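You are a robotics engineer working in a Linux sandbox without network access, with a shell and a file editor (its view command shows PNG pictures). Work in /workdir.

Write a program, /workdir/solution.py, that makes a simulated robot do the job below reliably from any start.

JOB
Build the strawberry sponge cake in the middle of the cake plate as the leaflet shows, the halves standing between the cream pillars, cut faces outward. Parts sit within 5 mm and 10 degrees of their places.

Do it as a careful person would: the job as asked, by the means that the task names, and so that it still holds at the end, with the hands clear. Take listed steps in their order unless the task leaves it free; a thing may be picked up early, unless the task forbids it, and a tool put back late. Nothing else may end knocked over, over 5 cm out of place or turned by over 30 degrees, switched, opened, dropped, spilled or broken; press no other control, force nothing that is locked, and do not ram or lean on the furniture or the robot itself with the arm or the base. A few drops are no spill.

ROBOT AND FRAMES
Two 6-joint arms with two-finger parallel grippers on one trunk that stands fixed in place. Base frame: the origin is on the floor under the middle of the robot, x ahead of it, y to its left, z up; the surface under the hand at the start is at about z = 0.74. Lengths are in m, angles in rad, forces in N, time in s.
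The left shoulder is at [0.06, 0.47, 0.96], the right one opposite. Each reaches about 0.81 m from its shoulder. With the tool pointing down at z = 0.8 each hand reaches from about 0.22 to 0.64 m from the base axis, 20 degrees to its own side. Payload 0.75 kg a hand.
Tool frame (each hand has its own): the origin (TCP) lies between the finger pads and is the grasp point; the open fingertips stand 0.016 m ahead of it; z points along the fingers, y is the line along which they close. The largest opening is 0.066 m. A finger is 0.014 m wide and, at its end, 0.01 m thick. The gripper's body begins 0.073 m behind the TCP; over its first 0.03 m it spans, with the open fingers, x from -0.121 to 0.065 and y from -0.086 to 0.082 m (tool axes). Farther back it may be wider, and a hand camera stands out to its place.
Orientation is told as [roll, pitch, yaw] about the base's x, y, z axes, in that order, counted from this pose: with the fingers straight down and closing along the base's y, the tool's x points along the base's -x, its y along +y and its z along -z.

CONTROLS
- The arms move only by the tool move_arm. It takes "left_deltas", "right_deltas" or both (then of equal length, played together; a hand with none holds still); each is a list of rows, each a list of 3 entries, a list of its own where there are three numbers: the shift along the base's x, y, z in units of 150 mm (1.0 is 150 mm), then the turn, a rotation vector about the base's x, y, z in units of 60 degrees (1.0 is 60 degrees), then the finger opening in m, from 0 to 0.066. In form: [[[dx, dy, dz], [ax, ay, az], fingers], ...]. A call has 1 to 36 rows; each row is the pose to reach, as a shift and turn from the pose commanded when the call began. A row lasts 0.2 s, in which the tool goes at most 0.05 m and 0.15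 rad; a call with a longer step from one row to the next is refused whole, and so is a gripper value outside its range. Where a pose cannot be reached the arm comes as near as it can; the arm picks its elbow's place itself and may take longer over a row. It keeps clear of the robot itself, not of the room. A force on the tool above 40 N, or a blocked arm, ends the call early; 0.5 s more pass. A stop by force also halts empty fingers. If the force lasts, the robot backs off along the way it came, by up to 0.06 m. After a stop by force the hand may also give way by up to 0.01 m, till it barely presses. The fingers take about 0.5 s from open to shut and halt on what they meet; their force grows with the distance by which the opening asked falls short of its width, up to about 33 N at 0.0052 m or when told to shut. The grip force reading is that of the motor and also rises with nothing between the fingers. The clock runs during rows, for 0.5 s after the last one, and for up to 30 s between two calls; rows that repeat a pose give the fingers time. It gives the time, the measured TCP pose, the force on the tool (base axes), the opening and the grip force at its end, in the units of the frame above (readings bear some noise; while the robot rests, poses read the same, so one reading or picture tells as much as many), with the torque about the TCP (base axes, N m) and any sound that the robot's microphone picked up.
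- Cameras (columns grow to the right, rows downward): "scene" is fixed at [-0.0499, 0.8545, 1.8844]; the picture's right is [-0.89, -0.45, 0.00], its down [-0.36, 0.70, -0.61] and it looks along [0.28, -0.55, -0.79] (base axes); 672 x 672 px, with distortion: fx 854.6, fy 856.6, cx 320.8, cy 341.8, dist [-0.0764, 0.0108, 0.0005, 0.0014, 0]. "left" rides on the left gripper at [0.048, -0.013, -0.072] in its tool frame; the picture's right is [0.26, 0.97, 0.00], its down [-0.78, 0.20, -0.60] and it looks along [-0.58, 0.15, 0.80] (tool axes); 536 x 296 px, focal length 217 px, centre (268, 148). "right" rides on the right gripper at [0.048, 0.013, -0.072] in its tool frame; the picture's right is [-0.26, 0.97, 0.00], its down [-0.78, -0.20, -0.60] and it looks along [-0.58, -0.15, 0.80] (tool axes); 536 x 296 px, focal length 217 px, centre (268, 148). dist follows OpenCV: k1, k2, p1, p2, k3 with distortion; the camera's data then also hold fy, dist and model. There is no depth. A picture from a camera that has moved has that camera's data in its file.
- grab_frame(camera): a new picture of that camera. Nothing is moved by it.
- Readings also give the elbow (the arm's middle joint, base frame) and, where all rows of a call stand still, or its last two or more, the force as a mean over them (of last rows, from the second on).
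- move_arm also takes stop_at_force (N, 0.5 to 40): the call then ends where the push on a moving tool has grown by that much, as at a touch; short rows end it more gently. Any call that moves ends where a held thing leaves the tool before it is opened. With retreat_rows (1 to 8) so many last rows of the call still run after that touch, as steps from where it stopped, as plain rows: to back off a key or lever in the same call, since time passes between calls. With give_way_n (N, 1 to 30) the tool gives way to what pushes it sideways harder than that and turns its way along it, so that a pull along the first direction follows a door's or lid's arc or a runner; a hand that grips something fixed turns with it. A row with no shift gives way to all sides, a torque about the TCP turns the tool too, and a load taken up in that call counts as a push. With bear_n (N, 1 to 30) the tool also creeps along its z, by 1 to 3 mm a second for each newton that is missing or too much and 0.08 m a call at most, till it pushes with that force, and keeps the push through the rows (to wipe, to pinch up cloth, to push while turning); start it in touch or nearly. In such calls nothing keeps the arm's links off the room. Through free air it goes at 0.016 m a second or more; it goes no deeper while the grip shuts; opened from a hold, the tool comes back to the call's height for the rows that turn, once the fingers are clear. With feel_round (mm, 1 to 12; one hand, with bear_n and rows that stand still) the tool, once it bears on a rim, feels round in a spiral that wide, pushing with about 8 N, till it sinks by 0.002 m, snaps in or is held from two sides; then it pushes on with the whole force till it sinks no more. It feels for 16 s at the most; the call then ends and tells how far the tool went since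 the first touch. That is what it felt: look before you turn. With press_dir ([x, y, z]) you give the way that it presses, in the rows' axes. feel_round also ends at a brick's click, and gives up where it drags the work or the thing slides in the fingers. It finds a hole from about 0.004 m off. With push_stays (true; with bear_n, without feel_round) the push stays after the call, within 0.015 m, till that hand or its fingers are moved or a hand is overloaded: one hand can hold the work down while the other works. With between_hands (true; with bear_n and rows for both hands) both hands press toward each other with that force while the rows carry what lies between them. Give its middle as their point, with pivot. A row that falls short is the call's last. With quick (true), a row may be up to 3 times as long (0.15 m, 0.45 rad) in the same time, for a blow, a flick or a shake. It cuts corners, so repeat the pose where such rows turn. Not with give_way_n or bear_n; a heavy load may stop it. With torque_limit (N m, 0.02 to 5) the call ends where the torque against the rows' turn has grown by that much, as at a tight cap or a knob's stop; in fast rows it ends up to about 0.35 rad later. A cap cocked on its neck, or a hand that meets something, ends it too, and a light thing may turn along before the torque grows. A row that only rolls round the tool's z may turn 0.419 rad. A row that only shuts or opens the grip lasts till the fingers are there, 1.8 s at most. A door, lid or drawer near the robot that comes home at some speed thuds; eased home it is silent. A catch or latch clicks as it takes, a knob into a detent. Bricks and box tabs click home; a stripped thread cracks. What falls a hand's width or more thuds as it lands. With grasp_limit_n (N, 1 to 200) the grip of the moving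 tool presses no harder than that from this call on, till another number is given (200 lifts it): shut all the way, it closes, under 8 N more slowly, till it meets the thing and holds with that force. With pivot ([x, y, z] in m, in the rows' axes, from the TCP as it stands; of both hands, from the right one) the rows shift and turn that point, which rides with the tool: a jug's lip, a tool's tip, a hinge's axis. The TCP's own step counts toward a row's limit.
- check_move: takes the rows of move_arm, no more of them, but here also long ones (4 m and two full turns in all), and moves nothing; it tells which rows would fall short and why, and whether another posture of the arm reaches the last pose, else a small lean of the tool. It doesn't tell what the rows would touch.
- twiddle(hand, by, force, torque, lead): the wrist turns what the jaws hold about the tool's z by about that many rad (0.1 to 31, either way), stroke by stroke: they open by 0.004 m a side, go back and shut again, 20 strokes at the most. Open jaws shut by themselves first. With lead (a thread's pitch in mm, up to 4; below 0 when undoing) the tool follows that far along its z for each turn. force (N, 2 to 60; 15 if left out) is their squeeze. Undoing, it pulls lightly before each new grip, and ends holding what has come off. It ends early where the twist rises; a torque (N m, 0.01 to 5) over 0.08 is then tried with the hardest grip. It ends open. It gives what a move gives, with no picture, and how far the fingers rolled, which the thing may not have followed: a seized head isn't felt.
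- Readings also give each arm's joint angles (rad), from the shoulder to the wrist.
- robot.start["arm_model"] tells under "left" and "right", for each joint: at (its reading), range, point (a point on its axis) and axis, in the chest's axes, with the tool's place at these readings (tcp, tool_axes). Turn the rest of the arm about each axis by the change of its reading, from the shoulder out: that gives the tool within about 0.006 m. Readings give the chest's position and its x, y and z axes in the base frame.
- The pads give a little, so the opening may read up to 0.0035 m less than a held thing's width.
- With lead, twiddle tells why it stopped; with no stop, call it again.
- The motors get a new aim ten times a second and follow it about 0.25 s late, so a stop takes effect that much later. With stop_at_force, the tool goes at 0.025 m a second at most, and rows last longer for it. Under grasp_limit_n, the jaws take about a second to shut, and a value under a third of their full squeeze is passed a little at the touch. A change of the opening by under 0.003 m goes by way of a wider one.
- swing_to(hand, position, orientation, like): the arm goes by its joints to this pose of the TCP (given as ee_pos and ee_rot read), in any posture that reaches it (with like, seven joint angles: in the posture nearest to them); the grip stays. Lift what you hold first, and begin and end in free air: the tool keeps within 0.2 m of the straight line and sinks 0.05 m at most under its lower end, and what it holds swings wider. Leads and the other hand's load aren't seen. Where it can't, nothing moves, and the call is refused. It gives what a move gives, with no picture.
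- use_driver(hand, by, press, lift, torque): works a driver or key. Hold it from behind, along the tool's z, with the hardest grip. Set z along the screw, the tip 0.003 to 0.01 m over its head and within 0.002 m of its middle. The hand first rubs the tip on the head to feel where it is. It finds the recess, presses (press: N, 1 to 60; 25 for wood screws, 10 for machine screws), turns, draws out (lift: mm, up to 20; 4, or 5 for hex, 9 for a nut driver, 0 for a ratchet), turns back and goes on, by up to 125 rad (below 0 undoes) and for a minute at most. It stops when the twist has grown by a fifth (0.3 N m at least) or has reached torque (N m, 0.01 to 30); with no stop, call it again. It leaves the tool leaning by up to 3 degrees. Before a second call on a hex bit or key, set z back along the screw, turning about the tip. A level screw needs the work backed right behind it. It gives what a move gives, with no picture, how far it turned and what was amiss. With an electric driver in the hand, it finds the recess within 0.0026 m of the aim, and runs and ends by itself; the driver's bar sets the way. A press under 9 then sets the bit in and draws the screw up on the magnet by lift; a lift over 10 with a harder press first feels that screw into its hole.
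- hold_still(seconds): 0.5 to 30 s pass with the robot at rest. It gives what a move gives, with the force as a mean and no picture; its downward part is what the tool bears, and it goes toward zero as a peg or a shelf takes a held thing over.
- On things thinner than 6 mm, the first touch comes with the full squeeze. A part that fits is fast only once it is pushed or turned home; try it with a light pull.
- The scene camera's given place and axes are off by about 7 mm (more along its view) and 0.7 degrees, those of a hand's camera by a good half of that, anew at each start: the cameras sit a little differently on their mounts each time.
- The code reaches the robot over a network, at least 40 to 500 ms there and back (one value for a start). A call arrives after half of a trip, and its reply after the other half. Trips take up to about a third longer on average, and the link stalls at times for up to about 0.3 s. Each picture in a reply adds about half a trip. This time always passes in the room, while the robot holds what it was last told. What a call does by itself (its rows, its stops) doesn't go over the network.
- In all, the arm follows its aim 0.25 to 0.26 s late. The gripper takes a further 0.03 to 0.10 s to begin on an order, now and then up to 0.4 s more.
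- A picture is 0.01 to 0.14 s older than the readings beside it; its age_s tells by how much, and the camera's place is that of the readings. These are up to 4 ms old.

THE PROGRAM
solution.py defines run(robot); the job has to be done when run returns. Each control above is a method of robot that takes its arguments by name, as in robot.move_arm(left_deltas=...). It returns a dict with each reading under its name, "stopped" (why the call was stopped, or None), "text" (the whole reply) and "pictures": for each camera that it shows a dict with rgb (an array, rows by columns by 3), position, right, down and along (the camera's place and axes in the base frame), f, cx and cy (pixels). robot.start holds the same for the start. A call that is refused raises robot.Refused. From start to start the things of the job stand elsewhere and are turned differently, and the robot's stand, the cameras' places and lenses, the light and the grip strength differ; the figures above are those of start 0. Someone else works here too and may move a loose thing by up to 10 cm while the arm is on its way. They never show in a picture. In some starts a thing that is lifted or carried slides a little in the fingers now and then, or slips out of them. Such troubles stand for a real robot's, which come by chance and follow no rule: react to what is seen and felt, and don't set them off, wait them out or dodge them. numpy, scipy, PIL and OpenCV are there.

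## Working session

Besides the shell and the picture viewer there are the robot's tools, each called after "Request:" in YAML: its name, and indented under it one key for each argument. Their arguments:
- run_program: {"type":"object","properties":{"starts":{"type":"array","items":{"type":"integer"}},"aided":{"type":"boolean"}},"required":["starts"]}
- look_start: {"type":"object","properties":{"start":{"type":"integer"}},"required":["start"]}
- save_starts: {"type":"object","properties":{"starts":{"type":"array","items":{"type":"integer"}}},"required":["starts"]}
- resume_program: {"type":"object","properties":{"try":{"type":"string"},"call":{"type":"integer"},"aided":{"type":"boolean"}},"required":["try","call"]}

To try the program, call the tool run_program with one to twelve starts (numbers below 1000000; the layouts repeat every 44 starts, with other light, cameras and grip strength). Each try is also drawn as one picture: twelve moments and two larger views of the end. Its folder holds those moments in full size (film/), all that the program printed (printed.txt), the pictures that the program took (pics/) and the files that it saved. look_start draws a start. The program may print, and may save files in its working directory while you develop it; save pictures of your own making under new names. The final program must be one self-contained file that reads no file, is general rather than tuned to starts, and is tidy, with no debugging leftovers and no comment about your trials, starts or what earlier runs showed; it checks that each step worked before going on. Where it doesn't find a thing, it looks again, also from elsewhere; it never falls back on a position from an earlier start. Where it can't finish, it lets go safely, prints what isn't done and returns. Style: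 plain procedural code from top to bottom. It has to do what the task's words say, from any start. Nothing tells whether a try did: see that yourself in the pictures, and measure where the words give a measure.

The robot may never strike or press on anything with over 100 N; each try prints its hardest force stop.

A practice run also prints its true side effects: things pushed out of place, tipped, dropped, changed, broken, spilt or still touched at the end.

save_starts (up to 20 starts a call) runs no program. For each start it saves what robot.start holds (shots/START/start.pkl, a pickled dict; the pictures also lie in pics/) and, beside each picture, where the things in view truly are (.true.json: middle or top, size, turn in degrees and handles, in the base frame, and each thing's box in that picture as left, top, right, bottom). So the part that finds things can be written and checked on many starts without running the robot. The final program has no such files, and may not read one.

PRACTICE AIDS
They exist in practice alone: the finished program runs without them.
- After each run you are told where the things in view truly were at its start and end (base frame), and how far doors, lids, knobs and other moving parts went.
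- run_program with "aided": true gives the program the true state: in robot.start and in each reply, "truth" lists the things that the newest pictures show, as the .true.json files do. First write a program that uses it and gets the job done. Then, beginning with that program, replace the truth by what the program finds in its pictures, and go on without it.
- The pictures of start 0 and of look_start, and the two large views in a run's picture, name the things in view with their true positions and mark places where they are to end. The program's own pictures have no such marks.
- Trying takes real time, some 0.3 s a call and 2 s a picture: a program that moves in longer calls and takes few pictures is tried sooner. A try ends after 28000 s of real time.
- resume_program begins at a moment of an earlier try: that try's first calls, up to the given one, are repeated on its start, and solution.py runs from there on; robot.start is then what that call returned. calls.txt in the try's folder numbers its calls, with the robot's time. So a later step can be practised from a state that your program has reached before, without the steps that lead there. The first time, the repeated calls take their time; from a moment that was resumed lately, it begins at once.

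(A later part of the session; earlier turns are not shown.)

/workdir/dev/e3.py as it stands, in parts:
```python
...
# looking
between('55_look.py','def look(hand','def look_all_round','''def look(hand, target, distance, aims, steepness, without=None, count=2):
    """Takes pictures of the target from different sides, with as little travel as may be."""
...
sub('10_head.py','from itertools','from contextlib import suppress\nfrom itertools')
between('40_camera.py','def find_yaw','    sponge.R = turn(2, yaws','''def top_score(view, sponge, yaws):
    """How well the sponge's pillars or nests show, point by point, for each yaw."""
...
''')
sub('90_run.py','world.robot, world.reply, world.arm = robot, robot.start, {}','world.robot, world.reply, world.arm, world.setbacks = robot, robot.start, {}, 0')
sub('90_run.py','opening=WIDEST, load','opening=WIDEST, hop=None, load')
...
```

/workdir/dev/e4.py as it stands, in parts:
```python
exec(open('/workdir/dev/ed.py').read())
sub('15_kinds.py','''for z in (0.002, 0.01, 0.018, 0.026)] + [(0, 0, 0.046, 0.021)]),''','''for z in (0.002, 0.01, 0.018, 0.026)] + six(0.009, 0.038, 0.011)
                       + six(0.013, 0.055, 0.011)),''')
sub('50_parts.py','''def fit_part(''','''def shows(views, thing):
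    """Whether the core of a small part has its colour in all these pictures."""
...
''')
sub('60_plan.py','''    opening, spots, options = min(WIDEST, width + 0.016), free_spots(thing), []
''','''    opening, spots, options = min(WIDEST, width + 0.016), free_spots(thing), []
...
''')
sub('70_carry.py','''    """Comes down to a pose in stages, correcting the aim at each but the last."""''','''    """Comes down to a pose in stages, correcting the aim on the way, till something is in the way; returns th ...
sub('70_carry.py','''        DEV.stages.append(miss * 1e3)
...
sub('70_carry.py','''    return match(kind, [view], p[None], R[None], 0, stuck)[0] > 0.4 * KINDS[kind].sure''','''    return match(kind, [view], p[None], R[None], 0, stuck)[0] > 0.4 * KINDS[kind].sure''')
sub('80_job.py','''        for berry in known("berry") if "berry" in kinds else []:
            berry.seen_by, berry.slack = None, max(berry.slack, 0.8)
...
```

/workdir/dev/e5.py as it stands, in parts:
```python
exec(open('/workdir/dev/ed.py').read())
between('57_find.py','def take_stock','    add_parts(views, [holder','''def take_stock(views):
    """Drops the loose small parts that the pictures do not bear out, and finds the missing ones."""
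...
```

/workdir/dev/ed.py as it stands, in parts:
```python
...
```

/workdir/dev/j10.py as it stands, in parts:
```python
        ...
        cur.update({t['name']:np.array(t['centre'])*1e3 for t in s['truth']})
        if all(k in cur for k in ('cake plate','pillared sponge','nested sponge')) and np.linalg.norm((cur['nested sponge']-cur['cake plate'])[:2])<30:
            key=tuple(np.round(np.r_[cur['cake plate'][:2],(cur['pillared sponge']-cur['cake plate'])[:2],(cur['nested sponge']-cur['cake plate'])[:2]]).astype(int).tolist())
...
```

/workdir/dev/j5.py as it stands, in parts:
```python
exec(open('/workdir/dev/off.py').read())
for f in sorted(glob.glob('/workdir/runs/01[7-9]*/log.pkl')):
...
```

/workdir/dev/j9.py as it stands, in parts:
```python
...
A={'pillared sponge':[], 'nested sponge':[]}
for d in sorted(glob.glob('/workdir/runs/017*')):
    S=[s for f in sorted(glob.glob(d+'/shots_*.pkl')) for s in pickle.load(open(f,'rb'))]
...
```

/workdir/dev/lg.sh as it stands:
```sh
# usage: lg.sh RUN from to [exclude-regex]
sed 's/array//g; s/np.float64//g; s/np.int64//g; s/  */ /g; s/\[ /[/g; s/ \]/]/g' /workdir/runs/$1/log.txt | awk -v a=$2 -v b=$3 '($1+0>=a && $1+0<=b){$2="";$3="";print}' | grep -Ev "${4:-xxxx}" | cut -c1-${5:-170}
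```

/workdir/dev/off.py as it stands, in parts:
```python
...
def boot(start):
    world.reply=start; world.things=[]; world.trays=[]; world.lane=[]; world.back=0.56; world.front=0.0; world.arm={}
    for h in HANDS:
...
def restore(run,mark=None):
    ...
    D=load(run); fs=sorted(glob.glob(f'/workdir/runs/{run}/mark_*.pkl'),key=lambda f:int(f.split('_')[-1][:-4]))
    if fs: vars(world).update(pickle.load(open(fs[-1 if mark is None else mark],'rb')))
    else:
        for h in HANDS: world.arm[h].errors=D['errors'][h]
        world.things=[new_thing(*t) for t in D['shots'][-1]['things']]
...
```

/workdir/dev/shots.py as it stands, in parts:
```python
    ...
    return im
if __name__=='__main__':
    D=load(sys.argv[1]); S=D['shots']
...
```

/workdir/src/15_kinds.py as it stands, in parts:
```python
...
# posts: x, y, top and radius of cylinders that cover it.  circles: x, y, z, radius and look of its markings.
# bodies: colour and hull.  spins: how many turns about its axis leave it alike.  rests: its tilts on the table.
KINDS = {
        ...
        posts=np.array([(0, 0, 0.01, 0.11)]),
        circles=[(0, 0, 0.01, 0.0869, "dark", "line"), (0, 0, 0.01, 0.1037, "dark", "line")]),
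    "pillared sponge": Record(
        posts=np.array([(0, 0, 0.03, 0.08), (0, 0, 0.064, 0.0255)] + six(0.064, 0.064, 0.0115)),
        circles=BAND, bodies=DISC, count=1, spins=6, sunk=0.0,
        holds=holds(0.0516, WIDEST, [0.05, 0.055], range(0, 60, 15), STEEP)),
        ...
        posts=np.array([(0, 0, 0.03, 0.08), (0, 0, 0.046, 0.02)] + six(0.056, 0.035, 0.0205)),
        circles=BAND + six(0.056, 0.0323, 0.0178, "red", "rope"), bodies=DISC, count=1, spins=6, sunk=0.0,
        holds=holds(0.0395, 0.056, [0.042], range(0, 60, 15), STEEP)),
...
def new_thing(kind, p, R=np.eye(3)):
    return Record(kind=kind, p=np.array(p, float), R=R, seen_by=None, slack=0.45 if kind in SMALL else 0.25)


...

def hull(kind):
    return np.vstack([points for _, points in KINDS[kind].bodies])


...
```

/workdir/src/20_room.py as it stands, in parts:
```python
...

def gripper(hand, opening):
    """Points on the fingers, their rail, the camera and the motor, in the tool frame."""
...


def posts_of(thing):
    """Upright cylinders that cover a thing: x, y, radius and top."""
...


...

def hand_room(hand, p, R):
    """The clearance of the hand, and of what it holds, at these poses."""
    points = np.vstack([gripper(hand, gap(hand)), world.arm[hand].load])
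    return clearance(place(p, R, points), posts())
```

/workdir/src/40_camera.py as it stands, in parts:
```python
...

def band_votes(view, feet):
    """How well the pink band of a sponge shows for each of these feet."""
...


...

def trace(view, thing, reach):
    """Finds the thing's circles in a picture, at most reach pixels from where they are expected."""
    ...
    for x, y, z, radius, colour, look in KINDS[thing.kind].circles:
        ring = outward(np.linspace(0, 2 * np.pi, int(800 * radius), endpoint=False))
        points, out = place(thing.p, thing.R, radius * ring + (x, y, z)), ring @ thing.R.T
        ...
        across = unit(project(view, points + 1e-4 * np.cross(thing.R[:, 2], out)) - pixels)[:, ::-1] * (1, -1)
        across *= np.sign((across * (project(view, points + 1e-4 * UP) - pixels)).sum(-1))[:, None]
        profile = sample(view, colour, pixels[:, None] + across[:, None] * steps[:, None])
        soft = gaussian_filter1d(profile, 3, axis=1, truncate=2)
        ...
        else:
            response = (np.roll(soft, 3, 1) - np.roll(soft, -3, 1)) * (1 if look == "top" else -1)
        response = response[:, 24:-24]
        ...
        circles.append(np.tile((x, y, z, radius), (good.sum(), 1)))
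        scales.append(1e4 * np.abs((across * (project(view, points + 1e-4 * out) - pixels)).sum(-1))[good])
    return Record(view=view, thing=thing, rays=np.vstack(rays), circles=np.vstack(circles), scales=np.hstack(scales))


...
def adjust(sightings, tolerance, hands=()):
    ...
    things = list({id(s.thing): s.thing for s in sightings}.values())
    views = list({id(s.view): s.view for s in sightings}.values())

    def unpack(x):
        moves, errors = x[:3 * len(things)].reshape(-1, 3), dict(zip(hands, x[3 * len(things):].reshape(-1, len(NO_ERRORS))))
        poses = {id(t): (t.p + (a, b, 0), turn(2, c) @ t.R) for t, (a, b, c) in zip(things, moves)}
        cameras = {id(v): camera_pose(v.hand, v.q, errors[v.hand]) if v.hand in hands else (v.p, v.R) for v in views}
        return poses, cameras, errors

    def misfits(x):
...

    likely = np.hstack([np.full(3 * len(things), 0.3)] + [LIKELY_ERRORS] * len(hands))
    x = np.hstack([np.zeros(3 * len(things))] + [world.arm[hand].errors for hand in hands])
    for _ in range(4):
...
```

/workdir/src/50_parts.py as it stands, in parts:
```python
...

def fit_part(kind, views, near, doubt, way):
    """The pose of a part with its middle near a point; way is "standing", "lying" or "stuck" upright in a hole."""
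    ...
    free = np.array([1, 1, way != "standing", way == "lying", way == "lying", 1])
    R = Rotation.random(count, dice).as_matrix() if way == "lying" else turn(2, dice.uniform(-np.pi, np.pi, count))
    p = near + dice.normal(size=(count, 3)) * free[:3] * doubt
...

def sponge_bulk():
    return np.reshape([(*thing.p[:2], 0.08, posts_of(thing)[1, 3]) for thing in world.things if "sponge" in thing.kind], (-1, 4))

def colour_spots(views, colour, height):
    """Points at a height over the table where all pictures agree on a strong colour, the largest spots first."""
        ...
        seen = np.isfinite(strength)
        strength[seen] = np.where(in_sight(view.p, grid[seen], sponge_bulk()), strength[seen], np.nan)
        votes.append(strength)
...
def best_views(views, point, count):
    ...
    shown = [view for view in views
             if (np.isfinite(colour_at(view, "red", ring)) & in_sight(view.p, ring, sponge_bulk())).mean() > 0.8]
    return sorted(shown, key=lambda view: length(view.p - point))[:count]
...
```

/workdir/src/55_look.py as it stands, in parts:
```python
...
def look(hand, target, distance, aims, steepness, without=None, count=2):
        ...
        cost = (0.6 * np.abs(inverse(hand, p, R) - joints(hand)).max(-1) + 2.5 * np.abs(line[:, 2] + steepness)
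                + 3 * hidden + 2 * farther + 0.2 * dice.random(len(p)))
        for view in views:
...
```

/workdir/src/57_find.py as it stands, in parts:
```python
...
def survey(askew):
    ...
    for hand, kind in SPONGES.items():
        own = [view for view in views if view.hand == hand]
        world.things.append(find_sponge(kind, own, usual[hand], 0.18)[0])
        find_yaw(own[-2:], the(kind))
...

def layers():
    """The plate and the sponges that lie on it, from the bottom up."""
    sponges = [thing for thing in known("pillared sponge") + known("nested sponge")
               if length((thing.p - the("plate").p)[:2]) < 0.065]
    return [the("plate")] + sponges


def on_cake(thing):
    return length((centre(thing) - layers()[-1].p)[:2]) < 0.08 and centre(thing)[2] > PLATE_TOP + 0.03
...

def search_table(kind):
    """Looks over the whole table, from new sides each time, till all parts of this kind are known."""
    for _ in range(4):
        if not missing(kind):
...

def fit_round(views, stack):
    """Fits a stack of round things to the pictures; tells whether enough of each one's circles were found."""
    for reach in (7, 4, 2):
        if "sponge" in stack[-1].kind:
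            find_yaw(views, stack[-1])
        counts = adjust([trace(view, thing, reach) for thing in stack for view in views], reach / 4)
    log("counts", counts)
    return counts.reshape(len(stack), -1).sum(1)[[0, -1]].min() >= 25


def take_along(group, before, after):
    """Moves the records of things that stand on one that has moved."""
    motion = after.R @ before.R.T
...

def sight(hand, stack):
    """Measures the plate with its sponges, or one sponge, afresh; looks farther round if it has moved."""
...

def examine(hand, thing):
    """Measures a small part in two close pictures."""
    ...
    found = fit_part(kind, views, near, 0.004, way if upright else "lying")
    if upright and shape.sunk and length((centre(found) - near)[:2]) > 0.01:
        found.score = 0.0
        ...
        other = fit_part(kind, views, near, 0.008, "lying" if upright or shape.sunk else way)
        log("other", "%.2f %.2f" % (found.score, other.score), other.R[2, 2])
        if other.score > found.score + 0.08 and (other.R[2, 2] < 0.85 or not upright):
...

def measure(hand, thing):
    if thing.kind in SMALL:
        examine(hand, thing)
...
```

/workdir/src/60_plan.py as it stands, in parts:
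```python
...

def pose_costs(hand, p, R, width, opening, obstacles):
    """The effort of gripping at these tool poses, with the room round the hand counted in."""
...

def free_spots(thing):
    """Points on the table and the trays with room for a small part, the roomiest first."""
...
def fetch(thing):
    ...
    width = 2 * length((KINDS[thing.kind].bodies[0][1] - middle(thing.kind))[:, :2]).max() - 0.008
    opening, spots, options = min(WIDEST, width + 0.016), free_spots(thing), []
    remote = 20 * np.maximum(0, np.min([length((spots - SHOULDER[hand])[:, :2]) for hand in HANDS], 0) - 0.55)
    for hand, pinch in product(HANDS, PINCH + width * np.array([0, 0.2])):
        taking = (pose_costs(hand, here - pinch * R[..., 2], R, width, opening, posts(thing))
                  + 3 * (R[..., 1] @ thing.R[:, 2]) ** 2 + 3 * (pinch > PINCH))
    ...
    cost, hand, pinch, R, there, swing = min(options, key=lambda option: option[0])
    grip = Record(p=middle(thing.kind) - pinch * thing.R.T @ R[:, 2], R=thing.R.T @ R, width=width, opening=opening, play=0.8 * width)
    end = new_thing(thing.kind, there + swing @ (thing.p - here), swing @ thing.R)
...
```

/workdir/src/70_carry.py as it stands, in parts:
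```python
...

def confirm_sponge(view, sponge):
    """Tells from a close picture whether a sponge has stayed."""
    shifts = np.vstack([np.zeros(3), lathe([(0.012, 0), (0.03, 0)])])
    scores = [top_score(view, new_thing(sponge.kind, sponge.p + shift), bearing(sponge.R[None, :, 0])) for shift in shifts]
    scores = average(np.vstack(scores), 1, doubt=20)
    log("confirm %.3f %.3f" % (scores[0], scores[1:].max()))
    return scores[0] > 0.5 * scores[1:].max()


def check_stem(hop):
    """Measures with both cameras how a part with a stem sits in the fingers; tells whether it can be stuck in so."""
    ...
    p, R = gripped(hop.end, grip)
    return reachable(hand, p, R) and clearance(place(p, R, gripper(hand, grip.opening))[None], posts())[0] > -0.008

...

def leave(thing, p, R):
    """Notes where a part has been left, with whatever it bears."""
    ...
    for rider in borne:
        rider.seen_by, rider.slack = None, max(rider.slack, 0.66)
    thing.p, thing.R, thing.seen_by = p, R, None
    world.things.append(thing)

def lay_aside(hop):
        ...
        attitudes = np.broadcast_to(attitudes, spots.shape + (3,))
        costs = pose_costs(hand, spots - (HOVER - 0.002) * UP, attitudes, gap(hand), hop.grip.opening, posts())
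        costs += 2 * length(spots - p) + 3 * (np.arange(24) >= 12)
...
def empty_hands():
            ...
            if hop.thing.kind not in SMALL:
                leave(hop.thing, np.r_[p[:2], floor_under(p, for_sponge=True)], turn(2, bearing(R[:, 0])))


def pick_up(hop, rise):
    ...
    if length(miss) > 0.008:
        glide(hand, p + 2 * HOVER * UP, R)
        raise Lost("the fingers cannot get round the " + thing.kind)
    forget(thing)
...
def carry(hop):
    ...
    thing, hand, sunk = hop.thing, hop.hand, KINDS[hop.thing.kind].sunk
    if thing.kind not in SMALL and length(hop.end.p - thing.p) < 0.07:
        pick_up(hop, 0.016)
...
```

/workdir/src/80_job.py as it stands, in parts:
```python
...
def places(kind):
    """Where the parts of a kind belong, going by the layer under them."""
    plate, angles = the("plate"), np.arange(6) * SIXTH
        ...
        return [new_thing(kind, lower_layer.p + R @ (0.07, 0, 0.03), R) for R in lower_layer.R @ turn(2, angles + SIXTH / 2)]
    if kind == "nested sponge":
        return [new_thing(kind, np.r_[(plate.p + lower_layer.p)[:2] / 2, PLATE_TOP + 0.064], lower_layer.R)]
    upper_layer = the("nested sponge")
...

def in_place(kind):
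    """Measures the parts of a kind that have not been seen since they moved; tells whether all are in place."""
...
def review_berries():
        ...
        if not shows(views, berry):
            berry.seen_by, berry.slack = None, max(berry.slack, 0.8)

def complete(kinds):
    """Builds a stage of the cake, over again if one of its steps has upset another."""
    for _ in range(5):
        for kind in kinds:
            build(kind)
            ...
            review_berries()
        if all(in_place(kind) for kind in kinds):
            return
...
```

View /workdir/view/a.png

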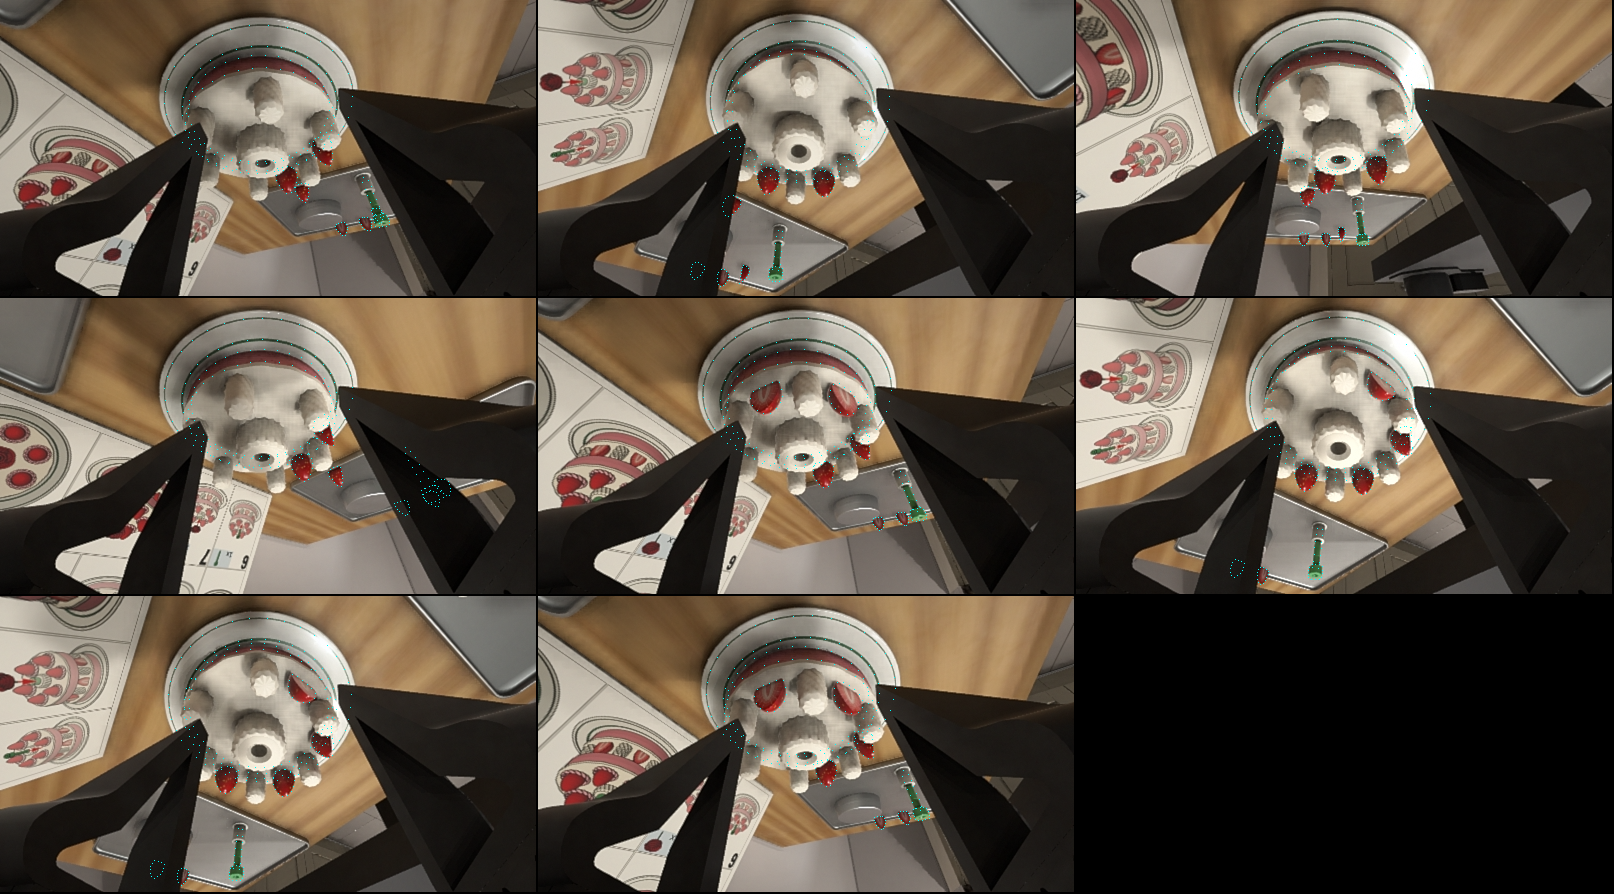

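```bash
cd /workdir; cat > dev/j11.py <<'E'
exec(open('/workdir/dev/shots.py').read().split('if __name__')[0])
ims=[]; R_={}
def hole(view,sp,shifts):
    top=KINDS[sp.kind].posts[1,2]
    inner,outer=(colour_at(view,'dark',place(sp.p+shifts,sp.R,lathe([(r,top)]))) for r in (0.0045,0.011))
    return np.clip(np.nan_to_num(inner-outer),-0.2,0.2).mean(-1)
for d in sorted(glob.glob('runs/017*')):
    D=load(d[5:]); S=D['shots']; C=[float(l.split()[0]) for l in open(d+'/log.txt') if ' confirm ' in l and '[' not in l]
    for i,s in enumerate(S):
        if 'sponge' in s['tag'] and any(abs(s['state']['clock']-c)<0.06 for c in C):
            v=restore(D,s); sp=the(s['tag'])
            g=ground_grid(np.zeros(3),0.06,0.0015).reshape(-1,3); sc=hole(v,sp,g); near=length(g)<0.005
            R_.setdefault(sp.kind,[]).append((sc[near].max(),sc[length(g)>0.012].max(),np.percentile(sc[length(g)>0.012],97),length(g[near][sc[near].argmax()])*1e3))
            if len(R_[sp.kind])%4==0: ims.append(cv2.putText(cv2.resize(draw(v),None,fx=0.6,fy=0.6),'%.2f %.2f'%R_[sp.kind][-1][:2],(3,170),0,0.5,(0,255,255)))
for k,a in R_.items(): print(k,len(a)); print(np.percentile(a,[0,5,25,50,75,95,100],axis=0).T.round(3))
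sheet(ims[:20],5)
E
python3 dev/j11.py
```

```text
pillared sponge 84
[[0.2  0.2  0.2  0.2  0.2  0.2  0.2 ]
 [0.15 0.17 0.18 0.19 0.2  0.2  0.2 ]
 [0.1  0.11 0.11 0.12 0.13 0.14 0.15]
 [3.   3.35 4.5  4.74 4.74 4.74 4.74]]
nested sponge 20
[[0.2  0.2  0.2  0.2  0.2  0.2  0.2 ]
 [0.16 0.17 0.18 0.19 0.2  0.2  0.2 ]
 [0.1  0.1  0.11 0.12 0.12 0.13 0.13]
 [3.   3.   3.27 3.35 4.31 4.51 4.74]]
```

View /workdir/view/a.png

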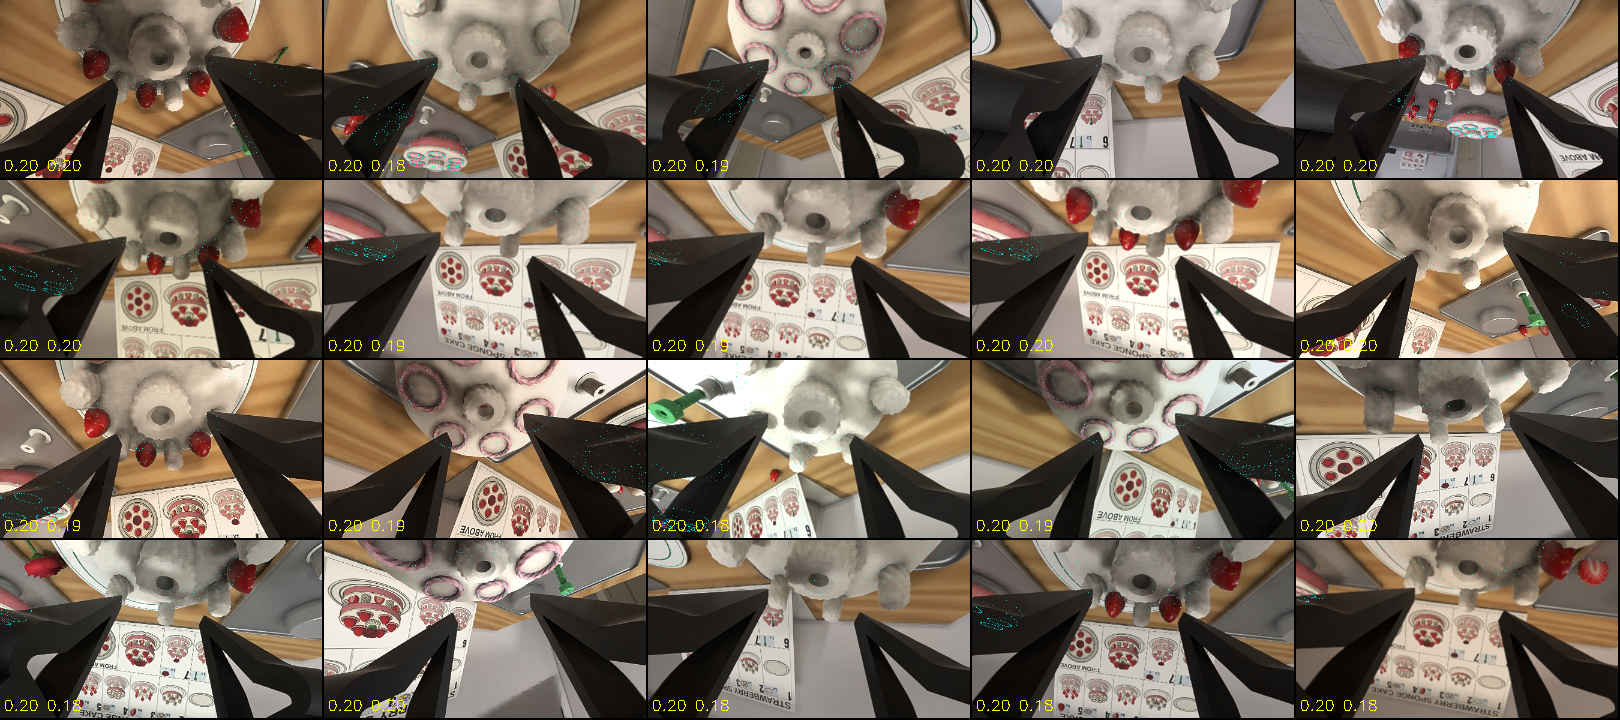

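```bash
cd /workdir; cp -r src dev/old/src_017; python3 - <<'E'
exec(open('dev/ed.py').read())
sub('15_kinds.py','seen_by=None, slack=','seen_by=None, fallen=False, slack=')

# ---- room
between('20_room.py','def gripper(hand, opening):','def posts_of(thing):','''def housing(hand):
    """Points on the fingers' rail, the camera and the motor, in the tool frame."""
    camera_y = -0.013 * SIDE[hand]
    return np.vstack([block((-0.04, 0.025, 4), (-0.086, 0.086, 9), (-0.105, -0.07, 2)),
                      block((0.042, 0.065, 3), (camera_y - 0.012, camera_y + 0.012, 3), (-0.097, -0.073, 2)),
                      block((-0.127, -0.07, 4), (-0.03, 0.03, 4), (-0.147, -0.093, 2)),
                      block((-0.04, 0.04, 2), (-0.03, 0.03, 2), (-0.22, -0.16, 2))])


''')
between('20_room.py','def hand_room(hand, p, R):',None,'''def hand_room(hand, p, R):
    """The clearance of the hand, and of what it holds, at these poses."""
    points = np.vstack([finger(gap(hand), 1), finger(gap(hand), -1), housing(hand), world.arm[hand].load])
    return clearance(place(p, R, points), posts())


def grip_room(hand, p, R, grip, obstacles):
    """The clearance of the hand at these poses, both open and shut on a part; the housing needs more than the fingers."""
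    points = np.vstack([finger(span, sign) for span in (grip.width, grip.opening) for sign in (1, -1)])
    return np.minimum(clearance(place(p, R, points), obstacles), clearance(place(p, R, housing(hand)), obstacles) - 0.01)
''')

# ---- camera
between('40_camera.py','def band_votes(view, feet):','def trace(view, thing, reach):','''def band_votes(view, p, R):
    """How well the pink band of a sponge shows, point by point, for each of these poses."""
    eye = (view.p - p)[:, None] @ R
    ring = 0.079 * outward(bearing(eye) + np.linspace(-1, 1, 9))
    below, low, high, above = (colour_at(view, "red", place(p, R, ring + z * UP)) for z in (-0.005, 0.006, 0.016, 0.027))
    return np.where(unit(eye - ring)[..., 2] < 0.92, np.clip(np.minimum(low - below, high - above), -0.05, 0.15), np.nan)


def find_sponge(kind, views, near, reach, lean=0.0):
    """A sponge within reach of a point, other than those that are known; lean is how much it may be tilted."""
    def score(p, R, coarseness):
        votes = average(np.hstack([band_votes(view, p, R) for view in views]), 1, doubt=5)
        for other in sponges():
            votes[length(p - other.p) < 0.055] = 0
        return votes

    p = ground_grid(near, reach, 0.002 if lean else 0.004).reshape(-1, 3)
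    R = rotation(dice.normal(size=p.shape) * (lean, lean, 0))
    if world.trays:
        p[:, 2] = floor_under(p, for_sponge=True) + 0.08 * length(R[:, :2, 2])
    p, R, best = search(score, p, R, np.array([0.006, 0.006, 0.03 * lean, 0.4 * lean, 0.4 * lean, 0]))
    return new_thing(kind, p, R), best


def nest_score(view, sponge, R):
    rings = np.vstack([lathe([(radius, z)]) + (x, y, 0) for x, y, z, radius, _, _ in KINDS[sponge.kind].circles[2:]])
    return np.clip(colour_at(view, "red", place(sponge.p, R, rings)), 0, 0.4)


def pillar_score(view, sponge, R):
    pillars = np.vstack([PILLAR + foot for foot in six(0.064, 0)])
    pixels, normals = outline(view, place(sponge.p, R, pillars).reshape(-1, len(PILLAR), 3), 48)
    step = sample(view, "dark", pixels + 1.2 * normals) - sample(view, "dark", pixels - 1.2 * normals)
    return np.minimum(np.abs(step), 0.25).reshape(len(R), -1)


def find_yaw(views, sponge):
    """Turns the sponge's record by the least angle that matches its pillars or nests to the pictures."""
    top_score = pillar_score if sponge.kind == "pillared sponge" else nest_score
    R = sponge.R @ turn(2, np.radians(np.arange(-30, 30, 0.5)))
    scores = average(np.hstack([top_score(view, sponge, R) for view in views]), 1)
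    sponge.R = R[gaussian_filter1d(scores, 2, mode="wrap").argmax()]


''')
sub('40_camera.py','''    views = list({id(s.view): s.view for s in sightings}.values())

    def unpack(x):
        moves, errors = x[:3 * len(things)].reshape(-1, 3), dict(zip(hands, x[3 * len(things):].reshape(-1, len(NO_ERRORS))))
        poses = {id(t): (t.p + (a, b, 0), turn(2, c) @ t.R) for t, (a, b, c) in zip(things, moves)}
''','''    views = list({id(s.view): s.view for s in sightings}.values())
    freedoms = np.eye(6) if things[0].fallen else np.eye(6)[[0, 1, 5]]
    count = len(things) * len(freedoms)

    def unpack(x):
        moves, errors = x[:count].reshape(len(things), -1) @ freedoms, dict(zip(hands, x[count:].reshape(-1, len(NO_ERRORS))))
        poses = {id(t): (t.p + move[:3], rotation(move[3:]) @ t.R) for t, move in zip(things, moves)}
''')
sub('40_camera.py','np.full(3 * len(things), 0.3)','np.full(count, 0.3)')
sub('40_camera.py','np.zeros(3 * len(things))','np.zeros(count)')
sub('15_kinds.py','def hull(kind):','''def sponges():
    return known("pillared sponge") + known("nested sponge")


def hull(kind):''')

# ---- parts
sub('50_parts.py','''def fit_part(kind, views, near, doubt, way):''','''def fit_part(kind, views, near, doubt, way, yaw=0.0, yaw_doubt=np.pi):''')
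sub('50_parts.py','turn(2, dice.uniform(-np.pi, np.pi, count))','turn(2, yaw + yaw_doubt * dice.uniform(-1, 1, count))')
between('50_parts.py','def sponge_bulk():','def colour_spots(','''def unhidden(view, points):
    """Whether points can be seen past the sponges and what may stand on them; on a sponge, past its pillars and hub."""
    bulk = np.reshape([(*sponge.p[:2], 0.08, posts_of(sponge)[1, 3]) for sponge in sponges()], (-1, 4))
    seen, aboard = in_sight(view.p, points, bulk), (length(points[:, None, :2] - bulk[:, :2]) < 0.08).any(1)
    seen[aboard] = in_sight(view.p, points[aboard], np.vstack([posts_of(sponge) for sponge in sponges()]))
    return seen


''')
sub('50_parts.py','in_sight(view.p, grid[seen], sponge_bulk())','unhidden(view, grid[seen])')
sub('50_parts.py','in_sight(view.p, ring, sponge_bulk())','unhidden(view, ring)')

# ---- look
sub('55_look.py','''                + 3 * hidden + 2 * farther + 0.2 * dice.random(len(p)))''','''                + 15 * np.maximum(0, -line[:, 2] - steepness - 0.07) + 3 * hidden + 2 * farther + 0.2 * dice.random(len(p)))''')

# ---- find
sub('57_find.py','''        own = [view for view in views if view.hand == hand]
        world.things.append(find_sponge''','''        own = [view for view in views if view.hand == hand]
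        world.things.append(find_sponge''')
between('57_find.py','def layers():','def on_cake(thing):','''def layers():
    """The plate and the sponges that lie on it, from the bottom up."""
    plate = the("plate")
    return [plate] + [sponge for sponge in sponges() if length((sponge.p - plate.p)[:2]) < 0.065 and not sponge.fallen]


''')
between('57_find.py','def fit_round(views, stack):','def take_along(','''def fit_round(views, stack):
    """Fits a stack of round things to the pictures; tells whether enough of the circles at its foot and top were found."""
    for reach in (7, 4, 2):
        if "sponge" in stack[-1].kind:
            find_yaw(views, stack[-1])
        counts = adjust([trace(view, thing, reach) for thing in stack for view in views], reach / 4)
    log("counts", counts)
    counts = counts.reshape(len(stack), -1).sum(1)
    return counts[0] >= 12 and counts[-1] >= KINDS[stack[-1].kind].enough


''')
sub('15_kinds.py','''circles=[(0, 0, 0.01, 0.0869, "dark", "line"), (0, 0, 0.01, 0.1037, "dark", "line")]),''','''circles=[(0, 0, 0.01, 0.0869, "dark", "line"), (0, 0, 0.01, 0.1037, "dark", "line")], enough=40),''')
sub('15_kinds.py','circles=BAND, bodies=DISC','circles=BAND, enough=25, bodies=DISC')
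sub('15_kinds.py','''"rope"), bodies=DISC''','''"rope"), enough=38, bodies=DISC''')
sub('15_kinds.py','''# bodies: colour and hull.''','''# enough: how many traced points prove that it is found.  bodies: colour and hull.''')
between('57_find.py','def sight(hand, stack):','def examine(hand, thing):','''def settle(sponge):
    """Takes a fallen sponge for sound again if it lies level; the halves that it may have struck must be seen anew."""
    if sponge.kind == "nested sponge" and length((sponge.p - the("pillared sponge").p)[:2]) < 0.2:
        for half in known("half"):
            half.seen_by = None
    forget(sponge)
    floor = floor_under(sponge.p, for_sponge=True)
    world.things.append(sponge)
    if sponge.R[2, 2] > 0.998 and abs(sponge.p[2] - floor) < 0.005:
        sponge.p, sponge.R, sponge.fallen = np.r_[sponge.p[:2], floor], turn(2, bearing(sponge.R[:, 0])), False


def sight(hand, stack):
    """Measures the plate with its sponges, or one sponge, afresh; looks farther round if it has moved or fallen."""
    before, borne = [new_thing(layer.kind, layer.p, layer.R) for layer in stack], [riders(layer) for layer in stack]
    for attempt in range(5):
        views = look_at_sponge(hand, stack[-1].p, stack[-1])
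        if fit_round(views, stack):
            break
        views += overview(hand, dice.uniform(-0.6, 0.6)) if attempt else []
        for layer in stack:
            forget(layer)
        for layer, old in zip(stack, before):
            layer.fallen = stack[0].kind != "plate"
            if layer.kind == "plate":
                found, _ = find_plate(views, spot_plate(views, old.p, 0.13))
            else:
                found, _ = find_sponge(layer.kind, views, old.p, 0.24 if layer.fallen else 0.13, 0.2 * layer.fallen)
            layer.p, layer.R = found.p, found.R @ turn(2, bearing(old.R[:, 0]))
            world.things.append(layer)
    else:
        raise Unfinished("the %s cannot be found" % stack[-1].kind)
    log("sight", hand, [(t.kind[:3], (t.p - b.p)[:2] * 1e3, round(np.degrees(bearing(t.R[:, 0])), 1)) for t, b in zip(stack, before)])
    if stack[0].fallen:
        log("FALLEN", stack[0].p * 1e3, "tilt %.1f" % np.degrees(np.arccos(min(1, stack[0].R[2, 2]))))
        settle(stack[0])
    for layer, old, group in zip(stack, before, borne):
        take_along(group, old, layer)
        layer.seen_by = hand
    return views


''')
sub('57_find.py','''    if upright and shape.sunk and length''','''    if upright and kind == "half" and on_cake(thing):
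        unturned = fit_part(kind, views, near, 0.003, way, bearing(thing.R[:, 0]), 0.3)
        log("unturned %.2f %.2f" % (unturned.score, found.score))
        found = unturned if unturned.score > found.score - 0.08 else found
    if upright and shape.sunk and length''')

# ---- plan
between('60_plan.py','def pose_costs(','def free_spots(','''def tightness(room):
    """What it costs to grip with so little room round the hand."""
    return np.where(room > -0.007, 0.005 / np.clip(room, 0.001, 0.01) - 0.5 + 5000 * np.maximum(0, 0.001 - room), np.inf)


def pose_costs(hand, p, R, grip, obstacles):
    """The effort of gripping at these tool poses, with the room round the hand and earlier mishaps counted in."""
    cost = effort(hand, p, R)
    good = np.isfinite(cost)
    cost[good] += tightness(grip_room(hand, p[good], R[good], grip, obstacles))
    for spot, axes in world.blocked:
        cost += 8 * ((length(p - spot) < 0.02) & ((R * axes).sum((-1, -2)) > 2.8))
    return cost


def grip_costs(kind, p, R, without):
    """The cost of each hand, hold and spin for a part at one pose."""
    holds = KINDS[kind].holds
    tool_p, tool_R = (poses[0] for poses in tool_poses(kind, p[None], R[None]))
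    widths = np.array([hold.width for hold in holds])
    costs = np.zeros((len(HANDS),) + tool_p.shape[:2])
    for hand, first in product(HANDS, np.unique(widths, return_index=True)[1]):
        alike = widths == widths[first]
        costs[HANDS.index(hand), alike] = pose_costs(hand, tool_p[alike], tool_R[alike], holds[first], posts(without))
    if "sponge" in kind:
        own_p, own_R = (poses[0, :, 0] for poses in tool_poses(kind, UP[None], np.eye(3)[None]))
        costs += tightness(grip_room("left", own_p, own_R, holds[0], np.delete(posts_of(new_thing(kind, UP)), 1, 0)))[:, None]
    return costs + np.array([hold.cost for hold in holds])[:, None]


''')
sub('60_plan.py','''    opening, spots, options = min(WIDEST, width + 0.016), free_spots(thing), []''','''    grip, spots, options = Record(width=width, opening=min(WIDEST, width + 0.016), play=0.8 * width), free_spots(thing), []''')
sub('60_plan.py','R, width, opening, posts(thing))','R, grip, posts(thing))',2)
sub('60_plan.py','''    grip = Record(p=middle(thing.kind) - pinch * thing.R.T @ R[:, 2], R=thing.R.T @ R, width=width, opening=opening, play=0.8 * width)''','''    grip.p, grip.R = middle(thing.kind) - pinch * thing.R.T @ R[:, 2], thing.R.T @ R''')

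# ---- carry
between('70_carry.py','def confirm_sponge(','def check_stem(','''def confirm_sponge(view, sponge):
    """Tells from a close picture whether a sponge has stayed, going by the dark hole in its hub."""
    feet = sponge.p + ground_grid(np.zeros(3), 0.003, 0.0015).reshape(-1, 3)
    top = KINDS[sponge.kind].posts[1, 2]
    hole, hub = (colour_at(view, "dark", place(feet, sponge.R, lathe([(radius, top)]))) for radius in (0.0045, 0.011))
    log("confirm %.3f" % np.clip(np.nan_to_num(hole - hub), -0.2, 0.2).mean(-1).max())
    return np.clip(np.nan_to_num(hole - hub), -0.2, 0.2).mean(-1).max() > 0.14


''')
sub('70_carry.py','clearance(place(p, R, gripper(hand, grip.opening))[None], posts())[0] > -0.008','grip_room(hand, p[None], R[None], grip, posts())[0] > -0.008')
sub('70_carry.py','''        rider.seen_by, rider.slack = None, max(rider.slack, 0.66)
    thing.p, thing.R, thing.seen_by = p, R, None
''','''        rider.seen_by = None
    thing.p, thing.R, thing.seen_by, thing.fallen = p, R, None, fallen
''')
sub('70_carry.py','def leave(thing, p, R):','def leave(thing, p, R, fallen=False):')
sub('70_carry.py','turn(2, bearing(R[:, 0])))\n','turn(2, bearing(R[:, 0])), True)\n')
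sub('70_carry.py','attitudes, gap(hand), hop.grip.opening, posts())','attitudes, hop.grip, posts())')
sub('70_carry.py','''        glide(hand, p + 2 * HOVER * UP, R)
        raise Lost("the fingers''','''        world.blocked.append((p, R))
        glide(hand, p + 2 * HOVER * UP, R)
        raise Lost("the fingers''')
sub('70_carry.py','''    if thing.kind not in SMALL and length(hop.end.p - thing.p) < 0.07:''','''    if thing.kind not in SMALL and not thing.fallen and length(hop.end.p - thing.p) < 0.07 and hop.end.p[2] < thing.p[2] + 0.005:''')

# ---- job
sub('80_job.py','''    """Where the parts of a kind belong, going by the layer under them."""''','''    """Where the parts of a kind belong, going by the layer under them; the nested sponge waits till the halves are checked."""''')
sub('80_job.py','''    if kind == "nested sponge":
        return''','''    if kind == "nested sponge" and not all(half.seen_by for half in known("half")):
        return [new_thing(kind, np.r_[min(known("pedestal"), key=lambda pedestal: pedestal.p[1]).p[:2], PEDESTAL], lower_layer.R)]
    if kind == "nested sponge":
        return''')
sub('80_job.py','''        try:
            search_table(kind)
            loose, goals''','''        try:
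            for sponge in sponges():
                if sponge.fallen and not sponge.seen_by:
                    sight(nearer_hand(sponge), [sponge])
            search_table(kind)
            loose, goals''')
sub('80_job.py','def in_place(kind):','def in_place(kind, leeway):')
sub('80_job.py','''                measure(hand, thing)
    except''','''                thing.slack = max(thing.slack, leeway)
                measure(hand, thing)
    except''')
sub('80_job.py','berry.seen_by, berry.slack = None, max(berry.slack, 0.8)','berry.seen_by = None')
sub('80_job.py','''    for _ in range(5):
        for kind in kinds:''','''    for leeway in (0.75, 0.85, 0.9, 0.95, 1.0, 1.0):
        for kind in kinds:''')
sub('80_job.py','in_place(kind) for','in_place(kind, leeway) for')
sub('90_run.py','world.things, world.trays, world.back, world.front = [], [], 0.56, 0.0','world.things, world.trays, world.blocked, world.back, world.front = [], [], [], 0.56, 0.0')
sub('90_run.py','''        complete(["pillared sponge", "half", "pillared sponge"])
        complete(["nested sponge"])
''','''        while len(layers()) < 3:
            complete(["pillared sponge", "half", "pillared sponge"])
            complete(["nested sponge"])
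''')
sub('/workdir/dev/off.py','world.lane=[];','world.blocked=[];')
sub('/workdir/dev/off.py',"    if fs: vars(world).update(pickle.load(open(fs[-1 if mark is None else mark],'rb')))","    if fs:\n        vars(world).update(pickle.load(open(fs[-1 if mark is None else mark],'rb')))\n        for t in world.things: t.fallen=getattr(t,'fallen',False)")
E
grep -n "gripper(\|sponge_bulk\|top_score\|pose_costs(" src/*.py dev/*.py | cut -c1-170; cat dev/simjob.py
```

```text
src/40_camera.py:139:    top_score = pillar_score if sponge.kind == "pillared sponge" else nest_score
src/40_camera.py:141:    scores = average(np.hstack([top_score(view, sponge, R) for view in views]), 1)
src/60_plan.py:31:def pose_costs(hand, p, R, grip, obstacles):
src/60_plan.py:49:        costs[HANDS.index(hand), alike] = pose_costs(hand, tool_p[alike], tool_R[alike], holds[first], posts(without))
src/60_plan.py:139:        taking = (pose_costs(hand, here - pinch * R[..., 2], R, grip, posts(thing))
src/60_plan.py:143:            leaving = pose_costs(hand, there - pinch * R[..., 2], R, grip, posts(thing)) + remote[k]
src/70_carry.py:102:        costs = pose_costs(hand, spots - (HOVER - 0.002) * UP, attitudes, hop.grip, posts())
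dev/e3.py:126:        taking = (pose_costs(hand, here - pinch * R[..., 2], R, width, opening, posts(thing))
dev/e3.py:130:            leaving = pose_costs(hand, there - pinch * R[..., 2], R, width, opening, posts(thing))
dev/e3.py:157:    scores = [top_score(view, new_thing(sponge.kind, sponge.p + shift), bearing(sponge.R[None, :, 0])) for shift in shifts]
dev/e3.py:183:    return reachable(hand, p, R) and clearance(place(p, R, gripper(hand, grip.opening))[None], posts())[0] > -0.008
dev/e3.py:212:        costs = pose_costs(hand, spots - (HOVER - 0.002) * UP, attitudes, gap(hand), hop.grip.opening, posts())
dev/e3.py:299:between('40_camera.py','def find_yaw','    sponge.R = turn(2, yaws','''def top_score(view, sponge, yaws):
dev/e3.py:307:    scores = average(np.hstack([top_score(view, sponge, yaws) for view in views]), 1)
dev/e4.py:61:            leaving = pose_costs(hand, there - pinch * R[..., 2], R, width, opening, posts(thing))
dev/e4.py:64:            leaving = pose_costs(hand, there - pinch * R[..., 2], R, width, opening, posts(thing)) + remote[k]
dev/i11.py:11:        hold=KINDS['half'].holds[k]; G=gripper(h,hold.opening); cl=place(tp[k],tR[k],G); r=clearance(cl[:,None],posts()); j=r.argmin()
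dev/j6.py:13:        p=c+dz*UP-pinch*R[:,2]; q=inverse(hand,p,R); room=clearance(place(p,R,gripper(hand,.056))[None],posts(r))[0]
dev/j7.py:5:print(pose_costs('right',c-0.016*R[...,2],R,.04,.056,posts(r)).min(1))
dev/j7.py:6:for s in S: print(pose_costs('right',s+0.022*UP-0.016*R[...,2],R,.04,.056,posts(r)).min(1))
"""Runs the job logic on true layouts with perfect execution."""
exec(open('/workdir/dev/simplan.py').read().split("def goals_for")[0])
OUT=[]
def log(*a): pass
def measure(hand,t): t.seen_by=hand
def sight(hand,stack):
    for t in stack: t.seen_by=hand
def search_table(kind): pass
def recover(s): raise s
def carry(hop):
    rough=hop.grip is not None
    if not rough: choose_spins(hop)
    t=hop.thing
    for h in HANDS: world.arm[h].parked=h!=hop.hand
    riders=[o for o in known('half') if t.kind=='pillared sponge' and on_cake(o)]; before=new_thing(t.kind,t.p,t.R)
    t.p,t.R=hop.end.p,hop.end.R; take_along(riders,before,t)
    direct=min(offset(t,g) for g in places(t.kind))<0.1
    OUT.append({'pillared sponge':'S','nested sponge':'N'}.get(t.kind,t.kind[0])+hop.hand[0].upper()+('t' if hop.turns else '%.0f'%hop.cost if direct else '>')+'!'*rough)
if __name__=='__main__':
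  for i in map(int,sys.argv[1:]):
    from_truth(i); c=the('plate').p; t0=time.time(); OUT.clear(); n={k:len(known(k)) for k in KINDS}
    for kinds in (["pillared sponge", "half", "pillared sponge"],["nested sponge"],["berry","pick"]):
        for kind in kinds:
            try:
                while kind in SMALL and kind!='pick' and missing(kind):
                    p,R=resting_places(new_thing(kind,[0,0,0])); k=dice.choice(np.flatnonzero((p[:,1]*(1 if kind=='half' else -1)>0.25)&(p[:,0]<0.55))); world.things.append(new_thing(kind,p[k],R[k]))
                if known(kind): build(kind)
            except Unfinished as e: OUT.append('FAIL-'+kind)
            except IndexError: OUT.append('?')
    print(i,*['%.2f'%length((c-SHOULDER[h])[:2]) for h in HANDS],*OUT,'%.0fs'%(time.time()-t0),flush=True)
```

```bash
cd /workdir; python3 - <<'E'
exec(open('dev/ed.py').read())
sub('70_carry.py',' and hop.end.p[2] < thing.p[2] + 0.005:',':')
sub('40_camera.py','int(800 * radius), endpoint','max(12, int(800 * radius)), endpoint')
sub('40_camera.py','''        across *= np.sign((across * (project(view, points + 1e-4 * UP) - pixels)).sum(-1))[:, None]
''','''        scale = 1e4 * (across * (project(view, points + 1e-4 * out) - pixels)).sum(-1)
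        across *= np.sign(scale)[:, None]
''')
sub('40_camera.py','(1 if look == "top" else -1)','(-1 if look == "top" else 1)')
sub('40_camera.py','scales.append(1e4 * np.abs((across * (project(view, points + 1e-4 * out) - pixels)).sum(-1))[good])','scales.append(np.abs(scale[good]))')
sub('15_kinds.py','circles=BAND, enough=25','circles=BAND + [(0, 0, 0.064, 0.0075, "dark", "hole")], enough=25')
E
cat > dev/j12.py <<'E'
exec(open('/workdir/dev/shots.py').read().split('if __name__')[0])
import warnings; warnings.simplefilter('ignore')
A=[]
for d in sorted(glob.glob('runs/017*')):
    D=load(d[5:]); S=D['shots']; C=[float(l.split()[0]) for l in open(d+'/log.txt') if ' sight ' in l and "'pil'" in l and "'nes'" not in l]
    for i,s in enumerate(S[:-1]):
        if any(abs(s['state']['clock']-c)<0.06 for c in C):
            restore(D,S[i+1]); V=[shot(S[k]) for k in (i-1,i)]
            if not known('pillared sponge'): continue
            sp=the('pillared sponge')
            for v in V:
                t=trace(v,sp,3); k=t.circles[:,2]>0.06
                if k.sum()<8: A.append((k.sum(),)+(np.nan,)*5); continue
                rays=t.rays[k]@v.R.T; P=v.p+rays*((sp.p[2]+0.064-v.p[2])/rays[:,2])[:,None]; P=(P-sp.p)[:,:2]*1e3
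                x=np.linalg.lstsq(np.c_[2*P,np.ones(len(P))],(P**2).sum(1),rcond=None)[0]; r=np.sqrt(x[2]+x[:2]@x[:2]); u=unit((v.p-sp.p)[:2])
                A.append((k.sum(),r,np.std(length(P-x[:2])),x[:2]@u,x[0]*u[1]-x[1]*u[0],0))
A=np.array(A); print(len(A)); print(np.nanpercentile(A,[1,10,50,90,99],axis=0).T)
E
python3 dev/j12.py
```

```text
246
[[ 2.45  4.    7.    9.   11.  ]
 [ 6.79  6.9   7.14  7.26  7.43]
 [ 0.16  0.26  0.36  0.55  0.74]
 [ 3.9   4.08  4.52  4.95  5.22]
 [-0.67 -0.29  0.06  0.3   0.55]
 [ 0.    0.    0.    0.    0.  ]]
```

```bash
cd /workdir; sed -i 's/(0, 0, 0.064, 0.0075, "dark", "hole")/(0, 0, 0.06, 0.0072, "dark", "hole")/' src/15_kinds.py; sed -i 's/k=t.circles\[:,2\]>0.06/k=t.circles[:,2]>0.05/; s/sp.p\[2\]+0.064/sp.p[2]+0.06/' dev/j12.py; python3 dev/j12.py
```

```text
246
[[11.   12.   12.   12.   12.  ]
 [ 5.65  6.68  7.18  7.54  7.68]
 [ 0.26  0.32  0.42  0.6   1.24]
 [-3.55 -1.4  -0.52 -0.08  0.38]
 [-0.93 -0.53  0.01  0.55  1.11]
 [ 0.    0.    0.    0.    0.  ]]
```

```bash
cd /workdir; python3 - <<'E'
exec(open('dev/ed.py').read())
sub('15_kinds.py','(0, 0, 0.06, 0.0072, "dark", "hole")','(0, 0, 0.0604, 0.0072, "dark", "hole")')
sub('15_kinds.py','(0, 0, 0.064, 0.0255)','(0, 0, 0.0604, 0.0255)')
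sub('50_parts.py','posts_of(sponge)[1, 3])','posts_of(sponge)[:, 3].max())')
E
cat > dev/j13.py <<'E'
exec(open('/workdir/dev/shots.py').read().split('if __name__')[0])
import warnings; warnings.simplefilter('ignore')
def log(*a):
    global CN
    CN=a[1]
A=[]; full=KINDS['pillared sponge'].circles
for d in sorted(glob.glob('runs/017*')):
    D=load(d[5:]); S=D['shots']; C=[float(l.split()[0]) for l in open(d+'/log.txt') if ' sight ' in l and "'pil'" in l and "'pla'" in l and "'nes'" not in l]
    for i,s in enumerate(S[:-1]):
        if any(abs(s['state']['clock']-c)<0.06 for c in C):
            T={t['name']:t for t in s['truth']}; row=[]
            for circ in (full[:2],full):
                KINDS['pillared sponge'].circles=circ
                restore(D,S[i-1]); V=[shot(S[k]) for k in (i-1,i)]; st=layers()
                if len(st)!=2: break
                ok=fit_round(V,st)
                e=(st[1].p-st[0].p-np.subtract(T['pillared sponge']['centre'],T['cake plate']['centre']))[:2]*1e3
                row+=[length(e),CN[2:].sum()]
            else:
                sp=st[1]; p0,R0=sp.p.copy(),sp.R.copy(); sp.fallen=True; sp.p=sp.p+dice.normal(size=3)*0.002; sp.R=rotation(dice.normal(size=3)*0.04)@sp.R
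                fit_round(V,[sp]); A.append(row+[length((sp.p+sp.R[:,2]*0.05-p0-R0[:,2]*0.05)[:2])*1e3,abs(sp.p[2]-p0[2])*1e3,np.degrees(np.arccos(sp.R[2,2]))])
A=np.array(A); print(len(A)); print(np.nanpercentile(A,[0,10,50,90,97,100],axis=0).T)
E
python3 dev/j13.py
```

```text
110
[[ 0.07  0.26  0.64  1.14  1.38  1.6 ]
 [30.   34.   38.   45.   50.46 58.  ]
 [ 0.12  0.25  0.62  1.09  1.27  1.4 ]
 [54.   59.   63.   67.   72.92 78.  ]
 [ 0.01  0.1   0.27  0.59  1.12  1.68]
 [ 0.02  0.08  0.32  0.67  1.1   1.67]
 [ 0.18  1.    2.27  3.35  3.92  4.61]]
```

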